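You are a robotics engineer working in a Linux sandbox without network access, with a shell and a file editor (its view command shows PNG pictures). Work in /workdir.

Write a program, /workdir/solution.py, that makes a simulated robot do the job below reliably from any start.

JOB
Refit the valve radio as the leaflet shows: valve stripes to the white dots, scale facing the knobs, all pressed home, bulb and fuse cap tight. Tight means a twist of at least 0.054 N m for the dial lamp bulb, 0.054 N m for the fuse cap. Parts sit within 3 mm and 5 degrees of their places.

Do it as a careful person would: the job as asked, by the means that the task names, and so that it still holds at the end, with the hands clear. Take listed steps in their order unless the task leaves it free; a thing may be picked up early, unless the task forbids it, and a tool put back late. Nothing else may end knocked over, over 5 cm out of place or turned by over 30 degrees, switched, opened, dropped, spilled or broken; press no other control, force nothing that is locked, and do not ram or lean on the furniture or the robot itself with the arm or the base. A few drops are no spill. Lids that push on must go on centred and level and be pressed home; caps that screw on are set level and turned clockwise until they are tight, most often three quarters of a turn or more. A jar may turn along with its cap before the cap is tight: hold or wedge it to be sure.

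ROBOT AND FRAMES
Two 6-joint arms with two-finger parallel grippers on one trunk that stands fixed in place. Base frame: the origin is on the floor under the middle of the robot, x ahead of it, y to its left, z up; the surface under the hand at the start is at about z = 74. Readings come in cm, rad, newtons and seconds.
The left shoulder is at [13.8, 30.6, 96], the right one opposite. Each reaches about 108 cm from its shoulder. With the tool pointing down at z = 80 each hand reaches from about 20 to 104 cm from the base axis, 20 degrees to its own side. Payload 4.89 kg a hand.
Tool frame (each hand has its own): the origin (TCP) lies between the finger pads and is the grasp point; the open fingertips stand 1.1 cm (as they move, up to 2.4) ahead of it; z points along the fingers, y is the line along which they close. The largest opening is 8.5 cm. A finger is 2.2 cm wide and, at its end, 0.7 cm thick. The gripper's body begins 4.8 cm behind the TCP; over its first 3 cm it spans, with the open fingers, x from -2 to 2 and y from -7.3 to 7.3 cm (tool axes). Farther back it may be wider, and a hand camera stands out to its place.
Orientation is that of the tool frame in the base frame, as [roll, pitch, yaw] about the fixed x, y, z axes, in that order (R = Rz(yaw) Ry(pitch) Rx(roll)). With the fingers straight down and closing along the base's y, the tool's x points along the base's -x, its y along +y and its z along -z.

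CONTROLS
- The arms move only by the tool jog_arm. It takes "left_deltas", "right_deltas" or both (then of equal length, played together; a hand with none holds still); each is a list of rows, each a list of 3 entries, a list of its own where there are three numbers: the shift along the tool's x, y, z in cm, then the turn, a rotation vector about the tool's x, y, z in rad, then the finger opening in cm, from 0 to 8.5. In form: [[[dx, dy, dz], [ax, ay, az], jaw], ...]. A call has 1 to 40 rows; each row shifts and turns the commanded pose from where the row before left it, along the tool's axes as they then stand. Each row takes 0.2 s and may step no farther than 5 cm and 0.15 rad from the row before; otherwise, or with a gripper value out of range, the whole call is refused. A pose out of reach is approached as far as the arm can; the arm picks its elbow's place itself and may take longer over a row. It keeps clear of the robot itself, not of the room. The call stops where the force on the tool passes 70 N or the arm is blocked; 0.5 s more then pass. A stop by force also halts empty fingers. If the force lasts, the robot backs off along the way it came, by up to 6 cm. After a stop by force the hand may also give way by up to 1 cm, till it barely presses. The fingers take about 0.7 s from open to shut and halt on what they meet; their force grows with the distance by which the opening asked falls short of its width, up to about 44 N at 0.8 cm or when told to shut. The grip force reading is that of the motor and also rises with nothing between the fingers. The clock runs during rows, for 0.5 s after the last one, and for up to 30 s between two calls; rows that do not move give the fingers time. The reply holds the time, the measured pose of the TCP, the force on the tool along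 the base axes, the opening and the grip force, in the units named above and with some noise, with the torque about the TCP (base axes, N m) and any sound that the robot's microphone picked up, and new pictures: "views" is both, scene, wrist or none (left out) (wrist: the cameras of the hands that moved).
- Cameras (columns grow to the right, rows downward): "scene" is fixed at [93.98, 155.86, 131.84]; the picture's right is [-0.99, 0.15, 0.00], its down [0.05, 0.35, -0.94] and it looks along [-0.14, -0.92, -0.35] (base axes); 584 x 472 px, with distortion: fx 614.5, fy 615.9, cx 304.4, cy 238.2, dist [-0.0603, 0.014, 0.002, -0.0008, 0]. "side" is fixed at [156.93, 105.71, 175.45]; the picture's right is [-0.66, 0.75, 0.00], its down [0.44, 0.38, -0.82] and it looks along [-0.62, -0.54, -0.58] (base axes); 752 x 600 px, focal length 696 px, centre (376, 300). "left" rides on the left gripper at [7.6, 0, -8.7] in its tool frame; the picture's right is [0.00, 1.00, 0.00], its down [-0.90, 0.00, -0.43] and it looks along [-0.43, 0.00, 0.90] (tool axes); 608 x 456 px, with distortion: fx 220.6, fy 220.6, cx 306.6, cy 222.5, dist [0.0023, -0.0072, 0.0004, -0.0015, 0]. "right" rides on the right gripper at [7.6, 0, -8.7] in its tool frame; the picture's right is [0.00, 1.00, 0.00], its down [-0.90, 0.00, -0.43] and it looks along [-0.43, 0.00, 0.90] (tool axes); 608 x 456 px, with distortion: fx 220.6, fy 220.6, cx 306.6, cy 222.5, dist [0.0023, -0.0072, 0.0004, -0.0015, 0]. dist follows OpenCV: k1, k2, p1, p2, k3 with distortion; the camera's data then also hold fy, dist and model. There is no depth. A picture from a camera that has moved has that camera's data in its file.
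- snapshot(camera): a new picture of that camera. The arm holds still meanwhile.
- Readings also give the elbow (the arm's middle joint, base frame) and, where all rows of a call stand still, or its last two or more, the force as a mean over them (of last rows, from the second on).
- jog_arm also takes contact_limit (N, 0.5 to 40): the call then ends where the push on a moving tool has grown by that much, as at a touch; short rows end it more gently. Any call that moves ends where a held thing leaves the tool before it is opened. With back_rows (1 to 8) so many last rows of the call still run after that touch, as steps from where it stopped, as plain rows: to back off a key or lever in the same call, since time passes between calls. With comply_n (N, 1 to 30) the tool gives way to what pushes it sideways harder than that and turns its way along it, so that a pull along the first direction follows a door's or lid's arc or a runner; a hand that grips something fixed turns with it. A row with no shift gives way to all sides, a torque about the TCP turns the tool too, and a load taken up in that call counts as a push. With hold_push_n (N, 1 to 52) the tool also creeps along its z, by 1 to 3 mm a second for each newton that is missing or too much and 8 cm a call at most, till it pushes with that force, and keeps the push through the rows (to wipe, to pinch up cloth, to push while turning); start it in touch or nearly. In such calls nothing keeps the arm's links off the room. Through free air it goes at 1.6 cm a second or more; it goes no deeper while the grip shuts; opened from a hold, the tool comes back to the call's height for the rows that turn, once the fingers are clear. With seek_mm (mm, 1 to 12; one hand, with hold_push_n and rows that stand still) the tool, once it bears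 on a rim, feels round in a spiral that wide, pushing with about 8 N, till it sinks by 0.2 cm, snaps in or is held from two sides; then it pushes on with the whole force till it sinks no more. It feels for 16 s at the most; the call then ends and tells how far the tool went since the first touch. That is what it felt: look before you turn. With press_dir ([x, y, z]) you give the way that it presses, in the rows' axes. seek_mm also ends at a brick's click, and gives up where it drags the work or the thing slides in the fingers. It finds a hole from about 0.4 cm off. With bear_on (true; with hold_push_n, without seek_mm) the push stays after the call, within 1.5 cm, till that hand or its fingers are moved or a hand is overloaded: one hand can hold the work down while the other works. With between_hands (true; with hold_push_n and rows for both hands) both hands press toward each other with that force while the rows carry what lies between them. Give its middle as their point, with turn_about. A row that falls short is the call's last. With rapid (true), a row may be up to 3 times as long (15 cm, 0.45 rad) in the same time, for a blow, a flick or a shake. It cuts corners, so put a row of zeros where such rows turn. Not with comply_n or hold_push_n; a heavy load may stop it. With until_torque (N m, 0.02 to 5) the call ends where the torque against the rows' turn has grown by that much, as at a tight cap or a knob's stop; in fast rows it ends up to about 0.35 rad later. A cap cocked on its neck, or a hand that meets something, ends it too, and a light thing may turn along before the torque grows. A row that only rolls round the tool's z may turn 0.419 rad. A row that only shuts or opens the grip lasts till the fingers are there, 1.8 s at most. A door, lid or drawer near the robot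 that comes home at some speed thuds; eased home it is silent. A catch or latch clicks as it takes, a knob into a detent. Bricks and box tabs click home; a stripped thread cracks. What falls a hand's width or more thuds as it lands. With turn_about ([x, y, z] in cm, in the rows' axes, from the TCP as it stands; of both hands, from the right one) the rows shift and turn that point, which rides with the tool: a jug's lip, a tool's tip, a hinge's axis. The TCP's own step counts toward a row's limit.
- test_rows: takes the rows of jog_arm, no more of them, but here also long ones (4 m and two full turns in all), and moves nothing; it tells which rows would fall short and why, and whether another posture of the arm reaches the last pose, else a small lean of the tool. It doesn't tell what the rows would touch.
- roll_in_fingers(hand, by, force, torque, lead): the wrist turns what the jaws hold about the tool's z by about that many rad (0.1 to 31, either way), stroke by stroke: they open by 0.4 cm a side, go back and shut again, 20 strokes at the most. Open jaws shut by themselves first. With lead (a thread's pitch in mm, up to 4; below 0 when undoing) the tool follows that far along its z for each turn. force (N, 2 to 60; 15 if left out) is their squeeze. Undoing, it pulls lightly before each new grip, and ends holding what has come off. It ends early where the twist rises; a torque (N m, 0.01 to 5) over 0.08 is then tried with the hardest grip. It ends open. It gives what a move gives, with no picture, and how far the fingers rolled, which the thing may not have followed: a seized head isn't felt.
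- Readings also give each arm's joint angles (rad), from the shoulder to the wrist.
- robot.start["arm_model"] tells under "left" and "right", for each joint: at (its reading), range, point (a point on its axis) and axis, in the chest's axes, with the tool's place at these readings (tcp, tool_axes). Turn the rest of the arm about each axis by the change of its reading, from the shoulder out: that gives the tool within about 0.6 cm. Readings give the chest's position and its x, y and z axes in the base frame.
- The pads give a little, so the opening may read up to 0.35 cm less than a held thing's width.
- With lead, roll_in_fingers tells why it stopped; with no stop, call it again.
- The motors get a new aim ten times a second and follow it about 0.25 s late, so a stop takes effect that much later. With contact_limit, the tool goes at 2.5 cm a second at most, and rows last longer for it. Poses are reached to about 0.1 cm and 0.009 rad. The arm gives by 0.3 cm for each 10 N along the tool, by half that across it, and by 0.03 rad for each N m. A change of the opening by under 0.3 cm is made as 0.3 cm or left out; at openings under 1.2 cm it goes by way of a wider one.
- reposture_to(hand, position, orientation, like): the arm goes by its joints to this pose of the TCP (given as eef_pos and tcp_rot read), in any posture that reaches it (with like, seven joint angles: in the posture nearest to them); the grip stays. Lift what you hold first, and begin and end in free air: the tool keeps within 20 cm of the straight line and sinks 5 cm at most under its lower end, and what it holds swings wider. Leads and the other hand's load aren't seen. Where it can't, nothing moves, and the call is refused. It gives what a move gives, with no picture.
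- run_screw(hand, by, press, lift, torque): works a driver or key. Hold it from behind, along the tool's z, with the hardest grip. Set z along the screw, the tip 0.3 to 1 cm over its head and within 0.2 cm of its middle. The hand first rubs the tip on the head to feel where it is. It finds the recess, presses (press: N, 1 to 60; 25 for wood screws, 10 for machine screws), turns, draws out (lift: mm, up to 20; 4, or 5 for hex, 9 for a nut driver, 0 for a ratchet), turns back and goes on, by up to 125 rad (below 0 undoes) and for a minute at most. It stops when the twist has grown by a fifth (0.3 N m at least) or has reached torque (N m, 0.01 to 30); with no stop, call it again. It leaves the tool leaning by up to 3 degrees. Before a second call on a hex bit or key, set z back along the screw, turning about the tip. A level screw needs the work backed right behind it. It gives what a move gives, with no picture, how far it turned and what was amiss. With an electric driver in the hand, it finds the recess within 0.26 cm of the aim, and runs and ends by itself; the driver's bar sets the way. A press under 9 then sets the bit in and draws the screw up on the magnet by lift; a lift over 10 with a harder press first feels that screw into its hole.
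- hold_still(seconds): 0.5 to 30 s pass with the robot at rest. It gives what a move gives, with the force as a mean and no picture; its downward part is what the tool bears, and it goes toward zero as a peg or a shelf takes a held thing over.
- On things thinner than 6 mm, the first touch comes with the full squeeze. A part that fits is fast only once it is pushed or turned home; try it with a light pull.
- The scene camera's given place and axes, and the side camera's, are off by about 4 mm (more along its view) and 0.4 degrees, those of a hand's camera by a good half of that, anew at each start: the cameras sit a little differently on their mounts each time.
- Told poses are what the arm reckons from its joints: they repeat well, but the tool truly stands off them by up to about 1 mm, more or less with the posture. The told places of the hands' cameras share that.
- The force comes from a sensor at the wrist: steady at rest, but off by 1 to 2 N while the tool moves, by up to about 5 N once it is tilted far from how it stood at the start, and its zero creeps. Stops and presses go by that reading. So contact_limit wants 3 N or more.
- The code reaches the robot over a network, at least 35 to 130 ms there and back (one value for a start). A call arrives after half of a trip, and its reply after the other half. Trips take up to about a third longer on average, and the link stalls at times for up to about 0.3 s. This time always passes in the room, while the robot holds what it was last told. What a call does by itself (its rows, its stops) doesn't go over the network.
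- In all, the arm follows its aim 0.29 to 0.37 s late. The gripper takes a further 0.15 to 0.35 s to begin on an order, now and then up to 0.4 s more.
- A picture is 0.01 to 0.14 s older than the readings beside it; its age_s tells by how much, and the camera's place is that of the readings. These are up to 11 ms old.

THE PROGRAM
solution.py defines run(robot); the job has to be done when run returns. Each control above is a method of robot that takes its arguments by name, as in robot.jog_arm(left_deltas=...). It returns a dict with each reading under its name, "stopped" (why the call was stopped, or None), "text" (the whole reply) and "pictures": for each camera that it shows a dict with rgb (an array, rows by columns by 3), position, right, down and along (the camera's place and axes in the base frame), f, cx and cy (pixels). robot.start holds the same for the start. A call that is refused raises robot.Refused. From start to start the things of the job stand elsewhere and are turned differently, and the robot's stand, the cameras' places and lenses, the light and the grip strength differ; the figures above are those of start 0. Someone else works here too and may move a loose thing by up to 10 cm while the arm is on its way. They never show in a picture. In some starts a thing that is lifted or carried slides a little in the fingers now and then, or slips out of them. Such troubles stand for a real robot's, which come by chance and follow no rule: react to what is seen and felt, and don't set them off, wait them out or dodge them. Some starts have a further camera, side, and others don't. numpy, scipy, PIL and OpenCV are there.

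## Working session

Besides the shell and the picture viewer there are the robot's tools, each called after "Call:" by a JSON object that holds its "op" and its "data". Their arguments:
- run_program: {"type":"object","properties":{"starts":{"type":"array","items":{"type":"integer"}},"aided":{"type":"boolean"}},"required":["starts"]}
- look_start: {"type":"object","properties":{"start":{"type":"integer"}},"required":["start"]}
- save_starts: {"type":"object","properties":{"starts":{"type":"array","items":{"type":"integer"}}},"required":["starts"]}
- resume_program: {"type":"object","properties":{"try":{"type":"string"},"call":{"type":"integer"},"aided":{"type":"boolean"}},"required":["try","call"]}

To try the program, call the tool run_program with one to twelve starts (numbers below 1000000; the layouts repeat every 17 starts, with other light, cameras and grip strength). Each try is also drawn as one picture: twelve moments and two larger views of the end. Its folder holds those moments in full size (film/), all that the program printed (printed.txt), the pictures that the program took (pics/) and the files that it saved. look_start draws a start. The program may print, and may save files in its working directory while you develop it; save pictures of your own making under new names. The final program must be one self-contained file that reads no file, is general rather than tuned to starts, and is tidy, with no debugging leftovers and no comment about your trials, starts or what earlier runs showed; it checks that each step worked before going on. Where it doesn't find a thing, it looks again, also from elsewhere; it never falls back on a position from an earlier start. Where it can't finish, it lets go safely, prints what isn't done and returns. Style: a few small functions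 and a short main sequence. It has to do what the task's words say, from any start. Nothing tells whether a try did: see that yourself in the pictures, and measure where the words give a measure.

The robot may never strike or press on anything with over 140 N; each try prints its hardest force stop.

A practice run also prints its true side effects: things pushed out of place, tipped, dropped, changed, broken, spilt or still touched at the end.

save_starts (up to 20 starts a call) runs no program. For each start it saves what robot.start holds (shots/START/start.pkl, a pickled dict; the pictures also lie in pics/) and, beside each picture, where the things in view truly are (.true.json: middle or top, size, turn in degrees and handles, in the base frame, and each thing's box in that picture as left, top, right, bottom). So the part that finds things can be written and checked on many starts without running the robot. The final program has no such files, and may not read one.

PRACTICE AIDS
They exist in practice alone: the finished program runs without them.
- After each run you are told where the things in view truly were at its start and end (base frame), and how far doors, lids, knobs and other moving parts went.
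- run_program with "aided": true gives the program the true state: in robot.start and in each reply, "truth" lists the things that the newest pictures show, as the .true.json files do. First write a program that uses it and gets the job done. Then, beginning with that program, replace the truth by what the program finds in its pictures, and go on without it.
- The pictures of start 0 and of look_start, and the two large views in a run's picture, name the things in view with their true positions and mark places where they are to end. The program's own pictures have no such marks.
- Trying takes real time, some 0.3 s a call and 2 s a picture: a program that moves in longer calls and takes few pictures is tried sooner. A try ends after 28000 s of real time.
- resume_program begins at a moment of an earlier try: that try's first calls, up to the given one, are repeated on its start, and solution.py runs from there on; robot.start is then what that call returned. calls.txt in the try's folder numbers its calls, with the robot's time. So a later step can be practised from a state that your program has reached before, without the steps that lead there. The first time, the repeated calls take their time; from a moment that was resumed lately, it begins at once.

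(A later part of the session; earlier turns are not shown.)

```bash
cd /workdir && ls && wc -l src/*.py
```

```text
a1.py
a2.py
a3.py
a4.py
a5.py
a6.py
a7.py
a8.py
a9.py
ba0.pkl
ba0.py
bak
calls.py
col.pkl
col.py
dbg.py
dbg_wraps.py
dev.py
ds.py
ed.py
ex1.py
ex2.py
ex3.py
ex4.py
ex5.py
ex6.py
ex7.py
fake.py
fk.sh
geo.py
lab.py
labels.pkl
lib0.py
meas.py
mk.sh
mont.py
o1.py
o2.py
o3.py
o4.py
o5.py
o6.py
o7.py
o8.py
ortho.py
pics
replay.py
rp.py
runs
sch.py
shots
solution.py
src
start0
t1.py
t2.py
t3.py
t4.py
t5.py
t6.py
v
xlib.py
   79 src/10_geometry.py
   56 src/20_kinematics.py
   59 src/25_hand.py
  133 src/30_pictures.py
  144 src/35_models.py
  131 src/40_fitting.py
  143 src/45_finding.py
  113 src/50_solids.py
  124 src/55_planning.py
  165 src/60_bench.py
  166 src/65_looking.py
  292 src/70_handling.py
   77 src/80_main.py
 1682 total
```

```bash
cd /workdir && cat src/0*.py src/10*.py src/20*.py src/25*.py
```

```text
"""Refits the valve radio in the order of its leaflet. Lengths are in cm, poses are 4 x 4 matrices."""
import functools
import itertools
from dataclasses import dataclass, replace

import cv2
import numpy as np
from scipy.optimize import least_squares, minimize
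from scipy.spatial.transform import Rotation

X, Y, Z = np.eye(3)
TABLE_Z, TRAY_Z, RACK_Z, DECK_Z = 74.0, 76.2, 76.4, 78.6
TALL = 85.8  # no loose part in the rack reaches higher


class Trouble(Exception):
    """A step did not work out; the text tells how."""


# ---------------------------------------------------------------- poses

def unit(v):
    return np.asarray(v, float) / np.linalg.norm(v, axis=-1, keepdims=True)


def pose(position=(0, 0, 0), rotation=np.eye(3)):
    T = np.eye(4)
    T[:3, :3], T[:3, 3] = rotation, position
    return T


def shift(x=0.0, y=0.0, z=0.0):
    return pose((x, y, z))


def turn(vector):
    return pose(rotation=Rotation.from_rotvec(vector).as_matrix())


def flat(x, y, z, yaw):
    return shift(x, y, z) @ turn(Z * yaw)


def aimed(position, z_axis, x_hint):
    """The pose with this z axis whose x axis is nearest to the hint."""
    z = unit(z_axis)
    y = unit(np.cross(z, x_hint))
    return pose(position, np.c_[np.cross(y, z), y, z])


def inverse(T):
    return np.linalg.inv(T)


def apply(T, points):
    return np.asarray(points, float) @ T[:3, :3].T + T[:3, 3]


def rotvec(T):
    return Rotation.from_matrix(T[:3, :3]).as_rotvec()


def gap(A, B):
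    """Distance and angle between two poses."""
    return np.linalg.norm(A[:3, 3] - B[:3, 3]), np.linalg.norm(rotvec(inverse(A) @ B))


def compass(count):
    return np.arange(count) * 2 * np.pi / count


def heading(angle):
    return np.array([np.cos(angle), np.sin(angle), 0.0])


def yaw_of(T):
    return np.arctan2(T[1, 0], T[0, 0])


# ---------------------------------------------------------------- arm kinematics

UPPER_ARM, FOREARM, SIDE_STEP, WRIST, HAND = 42.5, 39.2, 13.4, 10.0, 24.2
ROLL_LIMIT = 3.0


def shoulder(side):
    """side is +1 for the left arm and -1 for the right one."""
    return np.array([6.0, 42.0 * side, 96.0])


def dot(a, b):
    return (a * b).sum(-1)


def arm_plane(azimuth):
    zero = np.zeros_like(azimuth)
    return np.stack([np.cos(azimuth), np.sin(azimuth), zero], -1), np.stack([-np.sin(azimuth), np.cos(azimuth), zero], -1)


def forward(side, joints):
    """Tool poses for rows of six joint angles, and the points elbow, forearm end, first and second wrist."""
    pan, lift, bend, pitch, swing, roll = np.asarray(joints).T[:, :, None]
    out, across = arm_plane(-side * pan[:, 0])
    elbow = shoulder(side) + UPPER_ARM * (np.sin(lift) * out + np.cos(lift) * Z)
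    end = elbow + FOREARM * (np.sin(lift + bend) * out + np.cos(lift + bend) * Z)
    lean = pitch - lift - bend
    link = np.cos(lean) * out + np.sin(lean) * Z
    z = (np.sin(lean) * out - np.cos(lean) * Z) * np.sin(swing) - side * across * np.cos(swing)
    x = -link * np.cos(roll) + side * np.cross(z, link) * np.sin(roll)
    first = end - side * SIDE_STEP * across
    second = first + WRIST * link
    tools = np.tile(np.eye(4), (len(z), 1, 1))
    tools[:, :3] = np.stack([x, np.cross(z, x), z, second + HAND * z], -1)
    return tools, (elbow, end, first, second)


def backward(side, tools):
    """Joint angles (elbow up) for a stack of tool poses, and whether each pose is within reach."""
    x, z = tools[:, :3, 0], tools[:, :3, 2]
    wrist = tools[:, :3, 3] - HAND * z - shoulder(side)
    radius = np.maximum(np.hypot(wrist[:, 0], wrist[:, 1]), SIDE_STEP)
    azimuth = np.arctan2(wrist[:, 1], wrist[:, 0]) + side * np.arcsin(SIDE_STEP / radius)
    out, across = arm_plane(azimuth)
    swing = np.arccos(np.clip(-side * dot(z, across), -1, 1))
    lean = np.arctan2(dot(z, out), -z[:, 2])
    link = np.cos(lean)[:, None] * out + np.sin(lean)[:, None] * Z
    u, v = dot(wrist - WRIST * link, out), (wrist - WRIST * link)[:, 2]
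    cosine = (u * u + v * v - UPPER_ARM ** 2 - FOREARM ** 2) / (2 * UPPER_ARM * FOREARM)
    bend = np.arccos(np.clip(cosine, -1, 1))
    lift = np.arctan2(u, v) - np.arctan2(FOREARM * np.sin(bend), UPPER_ARM + FOREARM * np.cos(bend))
    roll = np.arctan2(side * dot(np.cross(link, x), z), -dot(link, x))
    joints = np.stack([-side * azimuth, lift, bend, lean + lift + bend, swing, roll], -1)
    return joints, (bend > 0.1) & (bend < 2.7) & (abs(roll) < ROLL_LIMIT) & (np.sin(swing) > 0.25) & (radius > 25)


# ---------------------------------------------------------------- moving one hand

def between(A, B, step=4.5, angle=0.14):
    """Poses on the straight way from A (left out) to B."""
    distance, turned = gap(A, B)
    count = int(max(1, np.ceil(distance / step), np.ceil(turned / angle)))
    rotation = rotvec(inverse(A) @ B)
    return [pose(A[:3, 3] + (B - A)[:3, 3] * k, (A @ turn(rotation * k))[:3, :3]) for k in np.arange(1, count + 1) / count]


class Hand:
    def __init__(self, robot, name):
        self.robot, self.name, self.side = robot, name, 1 if name == "left" else -1
        self.mount, self.grey = np.eye(4), np.float32([106, 101, 91])
        self.snaps = 0
        self.read(robot.start)
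        self.jaw = min(self.opening, 8.5)

    def read(self, reply):
        self.reply, self.stopped = reply, reply.get("stopped")
        self.snaps += "snap" in "".join(line for line in reply["text"].splitlines() if line.startswith("heard"))
        reading = lambda key: np.array(reply[f"{self.name}_{key}"], float)
        self.tool = pose(reading("eef_pos"), Rotation.from_euler("xyz", reading("tcp_rot")).as_matrix())
        self.opening, self.squeeze = float(reading("opening")), float(reading("grasp_force"))
        self.force, self.torque = reading("wrist_force"), reading("torque")

    def play(self, poses, **options):
        """Runs the tool through the poses; tells whether it got through without a stop."""
        steps = [inverse(A) @ B for A, B in zip([self.tool] + poses, poses)]
        rows = [[step[:3, 3].tolist(), rotvec(step).tolist(), float(self.jaw)] for step in steps]
        for first in range(0, len(rows), 40):
            self.read(self.robot.jog_arm(**{f"{self.name}_deltas": rows[first:first + 40]}, **options))
            if self.stopped:
                return False
        return True

    def line(self, goal, step=4.5, rest=0, **options):
        return self.play(between(self.tool, goal, step) + [goal] * rest, **options)

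    def settle(self, goal):
        """Takes out what is left of the way to the goal."""
        for _ in range(3):
            distance, angle = gap(self.tool, goal)
            if distance < 0.04 and angle < 0.003:
                break
            self.line(pose(0.75 * goal[:3, 3] + 0.25 * self.tool[:3, 3], goal[:3, :3]), rest=1)

    def grip(self, jaw):
        self.jaw = float(np.clip(jaw, 0, 8.5))
        self.play([self.tool])

    def rest(self, seconds=0.5):
        self.read(self.robot.hold_still(seconds=seconds))

    def look(self):
        picture = self.robot.snapshot(camera=self.name)["pictures"][self.name]
        return View(picture, self, self.tool, self.opening)

cat: 'src/0*.py': No such file or directory
```

```bash
cd /workdir && cat src/30*.py src/35*.py
```

```text
# ---------------------------------------------------------------- pictures

CAMERA = pose((7.6, 0, -8.7), [[0, -0.902, -0.431], [1, 0, 0], [0, -0.431, 0.902]])


def fingertip(opening):
    """How far the fingertips stand ahead of the TCP."""
    return np.sqrt(5.75 ** 2 - (opening / 2 - 0.57) ** 2) - 3.3


def corners(x, y, z):
    return np.array(list(itertools.product(x, y, z)), float)


def gripper_pieces(opening):
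    """The gripper as convex pieces in the tool frame, slightly too large."""
    y, tip = opening / 2, fingertip(opening)
    pad = np.r_[corners((-1.2, 1.2), (y - 0.1, y + 0.95), (tip - 3.9, tip + 0.1)), corners((-1.0, 1.0), (y + 1.6,), (tip - 0.8, tip - 3.9))]
    link = np.r_[corners((-1.5, 1.5), (y, y + 1.5), (tip - 3.3,)), corners((-1.5, 1.5), (y + 3.4,), (tip - 4.6,)),
                 corners((-2.1, 2.1), (y - 0.2,), (tip - 4.0,)), corners((-2.1, 2.1), (0.5, 7.2), (-7.5, -9.0))]
    palm = corners((-3.3, 3.3), (-3.5, 3.5), (-6.0, -9.0))
    return [pad, link, pad * [1, -1, 1], link * [1, -1, 1], palm]


class View:
    """A picture freed of distortion. The hand that took it lends its mount correction and white balance."""

    def __init__(self, picture, hand, tool, opening):
        self.hand, self.tool, self.opening = hand, tool, opening
        self.told = pose(picture["position"], np.c_[picture["right"], picture["down"], picture["along"]])
        self.focal = np.array([picture["f"], picture.get("fy", picture["f"])])
        self.centre = np.array([picture["cx"], picture["cy"]])
        K = np.array([[self.focal[0], 0, self.centre[0]], [0, self.focal[1], self.centre[1]], [0, 0, 1]])
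        raw = np.asarray(picture["rgb"], np.float32)
        maps = cv2.initUndistortRectifyMap(K, np.asarray(picture.get("dist", np.zeros(5)), float), None, K,
                                           raw.shape[1::-1], cv2.CV_32FC1)
        self.rgb = cv2.remap(raw, *maps, cv2.INTER_CUBIC, borderMode=cv2.BORDER_REPLICATE)
        self.rgb = cv2.GaussianBlur(self.rgb, (0, 0), 0.55).clip(0, 255)
        self.hidden = np.ones(raw.shape[:2], np.uint8)
        self.hidden[4:-4, 4:-4] = 0
        for piece in gripper_pieces(opening):
            fill(self.hidden, self.project(apply(tool, piece)), 1)

    @property
    def camera(self):
        return self.told @ self.hand.mount

    def project(self, points):
        camera = self.camera
        local = (points - camera[:3, 3]) @ camera[:3, :3]
        return local[..., :2] / np.maximum(local[..., 2:], 0.3) * self.focal + self.centre

    def on_level(self, pixels, z):
        """Where the rays of these pixels meet the level z."""
        camera = self.camera
        rays = np.c_[(np.asarray(pixels) - self.centre) / self.focal, np.ones(len(pixels))] @ camera[:3, :3].T
        return camera[:3, 3] + rays * ((z - camera[2, 3]) / np.minimum(rays[:, 2:], -1e-3))

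    def shows(self, pixels):
        return sample(self.hidden, pixels, outside=1) == 0

    def tones(self, pixels):
        """Log brightness, redness and yellowness at these pixels, all zero for the bench's grey."""
        logs = np.log((sample(self.rgb, pixels) / self.hand.grey + 0.12) / 1.12)
        return logs @ np.float32([[1 / 3, 1, 0.5], [1 / 3, -1, 0.5], [1 / 3, 0, -1]])


def fill(image, pixels, value):
    hull = cv2.convexHull(np.round(np.clip(pixels, -5000, 5000) * 16).astype(np.int32))
    cv2.fillConvexPoly(image, hull, value, shift=4)


def sample(image, pixels, outside=0):
    """The picture's values at any array of pixel positions."""
    rows = np.asarray(pixels, np.float32).reshape(-1, 2)
    padded = np.pad(rows, ((0, 256 - len(rows) % 256), (0, 0))).reshape(-1, 256, 2)
    values = cv2.remap(image, padded, None, cv2.INTER_LINEAR, borderValue=(outside,) * 4)
    return values.reshape(-1, *image.shape[2:])[:len(rows)].reshape(pixels.shape[:-1] + image.shape[2:])


def plane_points(frame, xs, ys):
    return frame[:3, 3] + xs[None, :, None] * frame[:3, 0] + ys[:, None, None] * frame[:3, 1]


def bench_grey(views, points):
    """The median of the nearly colourless among the colours at these points of the table."""
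    pixels = np.concatenate([sample(view.rgb, view.project(points))[view.shows(view.project(points))] for view in views]) + 1
    grey = np.median(pixels, 0)
    for width in (0.25, 0.12, 0.06):
        ratio = np.log(pixels / grey)
        grey = np.median(pixels[(np.ptp(ratio, axis=1) < width) & (abs(ratio[:, 1]) < 0.5)], 0)
    return grey


# For each material: the spreads of its redness and yellowness, and a line of its tones from shaded to lit.
COLOURS = {
    "table": ((0.016, 0.02), (-0.55, 0.0, 0.01), (0.15, 0.0, 0.0)),
    "paper": ((0.016, 0.02), (0.15, 0.012, 0.035), (0.6, 0.012, 0.035)),
    "wood": ((0.03, 0.04), (-0.6, 0.22, 0.42), (0.4, 0.18, 0.39)),
    "black": ((0.035, 0.045), (-1.7, 0.05, 0.08), (-0.6, 0.01, -0.02)),
    "dusk": ((0.045, 0.09), (-1.8, 0.22, 0.44), (-1.0, 0.18, 0.33)),
    "grey": ((0.016, 0.018), (-0.3, -0.023, -0.055), (0.25, -0.033, -0.072)),
    "silver": ((0.02, 0.025), (0.35, -0.016, -0.04), (0.7, -0.02, -0.065), (0.95, -0.055, -0.14)),
    "brass": ((0.02, 0.04), (-0.2, 0.07, 0.26), (0.6, 0.04, 0.15)),
    "ochre": ((0.025, 0.07), (-0.5, 0.17, 0.65), (0.3, 0.14, 0.58)),
    "brown": ((0.045, 0.06), (-1.05, 0.35, 0.58), (-0.8, 0.32, 0.34), (-0.15, 0.14, 0.08)),
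    "red": ((0.1, 0.09), (-0.9, 0.97, 0.61), (-0.45, 0.98, 0.57), (0.0, 0.65, 0.33)),
    "gold": ((0.03, 0.11), (-0.9, 0.21, 0.98), (0.3, 0.17, 0.93)),
    "amber": ((0.035, 0.2), (-0.5, 0.31, 1.0), (0.35, 0.26, 0.85)),
    "blue": ((0.06, 0.07), (-1.05, -0.04, -0.24), (-0.4, -0.38, -0.7), (0.2, -0.2, -0.45)),
    "green": ((0.08, 0.05), (-1.2, -0.32, 0.32), (-0.5, -0.5, 0.09), (0.3, -0.2, 0.0)),
}


def colour_odds(tones):
    """For each tone, the odds of the materials in COLOURS (last axis)."""
    likeness = []
    for spread, *line in COLOURS.values():
        scale, misses = np.float32([0.15, *spread]), []
        for start, end in zip(np.float32(line), np.float32(line[1:])):
            span, offset = (end - start) / scale, (tones - start) / scale
            miss = offset - np.clip(offset @ span / (span @ span), 0, 1)[..., None] * span
            misses.append(np.einsum("...i,...i", miss, miss))
        likeness.append((1 + np.min(misses, 0) / 6) ** -4)
    likeness = np.stack(likeness, -1)
    return likeness / (likeness.sum(-1, keepdims=True) + 0.01)


def odds_of(odds, materials):
    """The odds of any of the materials that the text names."""
    return sum(odds[..., list(COLOURS).index(name)].astype(np.float32) for name in materials.split())


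# ---------------------------------------------------------------- shapes

def lathe(profile, x=0.0, y=0.0, sides=32):
    """The corners of a round convex piece, from its (z, radius) profile."""
    return np.array([(x + r * np.cos(a), y + r * np.sin(a), z) for z, r in profile for a in compass(sides)])


def faces(x, y, z, bevel=0.0):
    """A block as six pieces, so that its inner edges count too."""
    spans = [(low + bevel, high - bevel) for low, high in (x, y, z)]
    return [corners(*spans[:axis], (end,), *spans[axis + 1:]) for axis in range(3) for end in (x, y, z)[axis]]


def patch(x, y, width, depth):
    return corners((x - width / 2, x + width / 2), (y - depth / 2, y + depth / 2), (0,))


def disc(x, y, radius):
    return lathe([(0, radius)], x, y)


def area(x, y, width, depth, step=0.25):
    """Points that fill a rectangle."""
    spread = lambda middle, size: middle + np.linspace(-size / 2, size / 2, int(size / step) + 2)
    return corners(spread(x, width), spread(y, depth), (0,))


def border(x, y, width, depth):
    points = area(x, y, width, depth)
    return points[np.maximum(abs(points[:, 0] - x) / width, abs(points[:, 1] - y) / depth) > 0.499]


def spots(places, radius):
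    return np.concatenate([lathe([(0, radius), (0, radius / 2)], x, y, 12) for x, y in places])


def rings(places, radius):
    return np.concatenate([disc(x, y, radius) for x, y in places])


# ---------------------------------------------------------------- the parts

PIN = 1.3


@dataclass(eq=False)
class Kind:
    """A part's shape. Its frame has the origin at the foot and z up its axis; a valve's stripe faces -y."""
    pieces: list
    half: tuple  # half widths along x and y
    bands: tuple  # the sides: (materials, from z, to z)
    top: tuple  # the end: (materials, radius of a ring that has them)
    grip: tuple  # the stretch of the axis that the pads may hold
    symmetry: int = 0  # how many rolls are alike; 0 for any
    pins: tuple = ()
    square: bool = False
    widths: tuple = None  # where the pads hold it, along x and y

    def __post_init__(self):
        self.height = max(piece[:, 2].max() for piece in self.pieces)
        self.widths = self.widths or tuple(2 * half for half in self.half)


def pinned(body, pins, **rest):
    return Kind(body + [lathe([(0, 0.07), (0.15, 0.12), (PIN, 0.12)], x, y, 8) for x, y in pins], pins=pins, **rest)


def valve(base, glass, radius, height):
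    body = [lathe([(PIN, 1.42), (3.3, 1.42)]),
            lathe([(3.3, radius - 0.1), (3.55, radius), (height - 1.15, radius), (height - 0.4, 0.73 * radius), (height, 0.27)])]
    return pinned(body, ((0, 0.95), (0, -0.65), (0.8, 0), (-0.8, 0)), half=(radius, radius), symmetry=1,
                  bands=((base, PIN, 3.3), (glass, 3.3, height - 0.5)), top=((glass, 0.6),), grip=(3.6, height - 1.15))


BLACK, METAL = "black dusk", "table grey silver paper brass"
KINDS = {
    "mixer": valve(BLACK, "red", 1.32, 7.28),
    "detector": valve(BLACK, "gold", 1.32, 7.28),
    "amplifier": valve(BLACK, "grey", 1.32, 7.28),
    "output": valve("brown", BLACK, 1.47, 8.45),
    "rectifier": valve("brown", METAL, 1.49, 9.08),
    "capacitor": pinned([lathe([(PIN, 1.53), (6.95, 1.53), (7.05, 1.43)])], ((0.6, 0), (-0.6, 0)), half=(1.53, 1.53),
                        bands=(("blue", PIN, 7.05),), top=((METAL, 0.7),), grip=(2.0, 6.9), symmetry=2),
    "coil can": pinned(faces((-1.48, 1.48), (-1.48, 1.48), (PIN, 6.75), 0.1), tuple(itertools.product((0.7, -0.7), repeat=2)),
                       half=(1.48, 1.48), bands=(("silver grey", PIN, 6.75),), top=(("silver grey", 1.0),), grip=(2.0, 6.7),
                       symmetry=4, square=True),
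    "plug": pinned(faces((-1.37, 1.37), (-1.0, 1.0), (PIN, 3.4), 0.1), ((0.45, 0), (-0.45, 0)), half=(1.37, 1.0),
                   bands=(("green", PIN, 3.4),), top=(("green", 0.6),), grip=(1.5, 3.3), symmetry=2, square=True),
    "bulb": Kind([lathe([(0, 0.25), (0.1, 0.36), (0.95, 0.36)]), lathe([(0.95, 0.57), (2.4, 0.65), (2.87, 0.25)])],
                 half=(0.62, 0.62), bands=(("amber", 0.95, 2.7),), top=(("amber", 0.3),), grip=(1.2, 2.5)),
    "aerial": pinned([lathe([(PIN, 0.75), (4.24, 0.75)]), lathe([(4.24, 0.44), (9.6, 0.44)]), lathe([(9.6, 0.52), (10.0, 0.52)])],
                     ((0, 0),), half=(0.75, 0.75), bands=((BLACK + " brown", PIN, 4.24),), top=(), grip=(4.6, 9.4),
                     widths=(1.0, 1.0)),
    "screening can": Kind([lathe([(0, 2.0), (6.34, 2.0), (6.68, 1.71)]), lathe([(6.69, 0.88)])], half=(2.0, 2.0),
                          bands=(), top=((METAL, 1.3), (BLACK, 0.5)), grip=(2.0, 6.3)),
    "knob": Kind([lathe([(0, 1.52), (1.56, 1.52), (1.78, 1.32)]), lathe([(1.79, 0.9)])], half=(1.52, 1.52),
                 bands=(), top=(("brass", 1.12), ("ochre wood", 0.5)), grip=(0.2, 1.56)),
    "fuse cap": Kind([lathe([(0, 1.11), (2.35, 1.11)]), lathe([(2.36, 1.04)])], half=(1.11, 1.11),
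                     bands=((BLACK, 0, 2.35),), top=(("black table grey", 0.6),), grip=(0.5, 2.35)),
    "fuse": Kind([lathe([(0, 0.29), (3.2, 0.29)]), lathe([(3.21, 0.28)])], half=(0.29, 0.29),
                 bands=(), top=(), grip=(0.5, 3.2)),
    "scale": Kind(faces((-9.9, 9.9), (-0.2, 0.2), (0, 10.0)), half=(9.9, 0.2), bands=(), top=(), grip=(5.0, 10.0),
                  symmetry=1, square=True),
}

# The deck's frame: x along the valve row toward the mixer, y from the knobs to the scale, z = 0 on the deck.
VALVE_X = {"rectifier": -13.0, "output": -6.5, "detector": 0.0, "amplifier": 6.5, "mixer": 13.0}
VALVE_Y = -1.3
PLATES = [(-4.8, 5.2), (2.5, 5.2), (9.0, 5.2)]
FUSE_HOLDER, LAMP_HOLDER, SHAFTS = (-14.0, -8.0), (15.0, 5.2), [(0.0, -8.2), (6.5, -8.2), (13.0, -8.2)]
DECK_MARKS = ([disc(x, VALVE_Y, 1.54) for x in (-13.0, -6.5, 0.0)] + [patch(x, y, 3.4, 3.4) for x, y in PLATES]
              + [patch(-7.5, -8.0, 3.2, 2.4), patch(-15.0, 9.5, 2.2, 2.2)]
              + [patch(x, -4.6, 4.4, 1.0) for x in VALVE_X.values()] + [disc(x, -3.55, 0.22) for x in VALVE_X.values()])
BROWN_PLACES = PLATES + [(x, VALVE_Y) for x in (-13.0, -6.5, 0.0)] + [(-7.5, -8.0)]
DECK_LOOK = [("brown", DECK_Z, spots(BROWN_PLACES, 1.1), 1.0), ("brown", DECK_Z, rings(BROWN_PLACES, 2.9), -1.0),
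             ("red", DECK_Z, area(13, -4.6, 3.6, 0.4), 0.3), ("gold amber ochre", DECK_Z, area(0, -4.6, 3.6, 0.4), 0.3)]

# The rack is the wooden tray with the holes, the tray the one with the scale. Their frames lie in the middle of their tops.
RACK_HOLES = [(x, y) for x in (6.3, 0.0, -6.3) for y in (-3.5, 4.0, 11.5) if (x, y) != (-6.3, 11.5)]
RACK_FLAT = (-3.0, -8.5, 0.0)
AERIAL_HOLE, PLUG_HOLE, BULB_HOLE = (-6.3, 11.5), (2.0, -11.0), (-6.0, -5.0)
KNOB_PLACES = [(-6.0, 5.5), (-0.5, 5.5), (-3.5, 0.25)]
CAN_PLACES, FUSE_PLACE, CAP_PLACE, SCALE_PLACE = [(-6.0, 11.5), (0.0, 11.5)], (-1.0, -5.0), (-3.5, -11.0), (5.2, 0.0)
RACK_MARKS = [disc(x, y, 1.08) for x, y in RACK_HOLES] + [disc(*PLUG_HOLE, 0.72), patch(0, 0, 18, 30) + [0, 0, -0.01]]
TRAY_MARKS = [disc(*BULB_HOLE, 0.5), patch(0, 0, 18, 30)]


def wood_look(z, width, depth):
    return [("wood", z, area(0, 0, width - 1, depth - 1, 0.5), 0.3), ("wood", z, border(0, 0, width - 1.5, depth - 1.5), 0.4),
            ("wood", z, border(0, 0, width + 1.5, depth + 1.5), -0.7)]


RACK_LOOK = wood_look(RACK_Z, 18, 30) + [("wood", RACK_Z, spots(RACK_HOLES, 0.7), -0.7), ("wood", RACK_Z, rings(RACK_HOLES, 2.4), 0.7)]
TRAY_LOOK = wood_look(TRAY_Z, 18, 30) + [("wood", 78.0, spots(KNOB_PLACES + [CAP_PLACE], 0.9), -0.7),
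                                          ("wood", TRAY_Z, area(-3.5, -5, 8, 4), 0.7)]
SPARE_LOOK, SPARE_MARKS = wood_look(TRAY_Z, 15, 28), [patch(0, 0, 15, 28)]

LEAFLET_SHEET = turn(X * np.radians(57))
LEAFLET_MARKS = [apply(LEAFLET_SHEET, patch(0, 15, 42, 30))]
LEAFLET_LOOK = ([("paper", TABLE_Z, area(0, 1.5, 40, 1), 1.0), ("paper", TABLE_Z, area(0, -2, 40, 1), -1.0)]
                + [("paper", TABLE_Z + z, area(side * x, 0.65 * z, 0.5, 1), weight)
                   for z in (0, 8, 16) for side in (1, -1) for x, weight in ((20, 0.15), (23, -0.15))])
```

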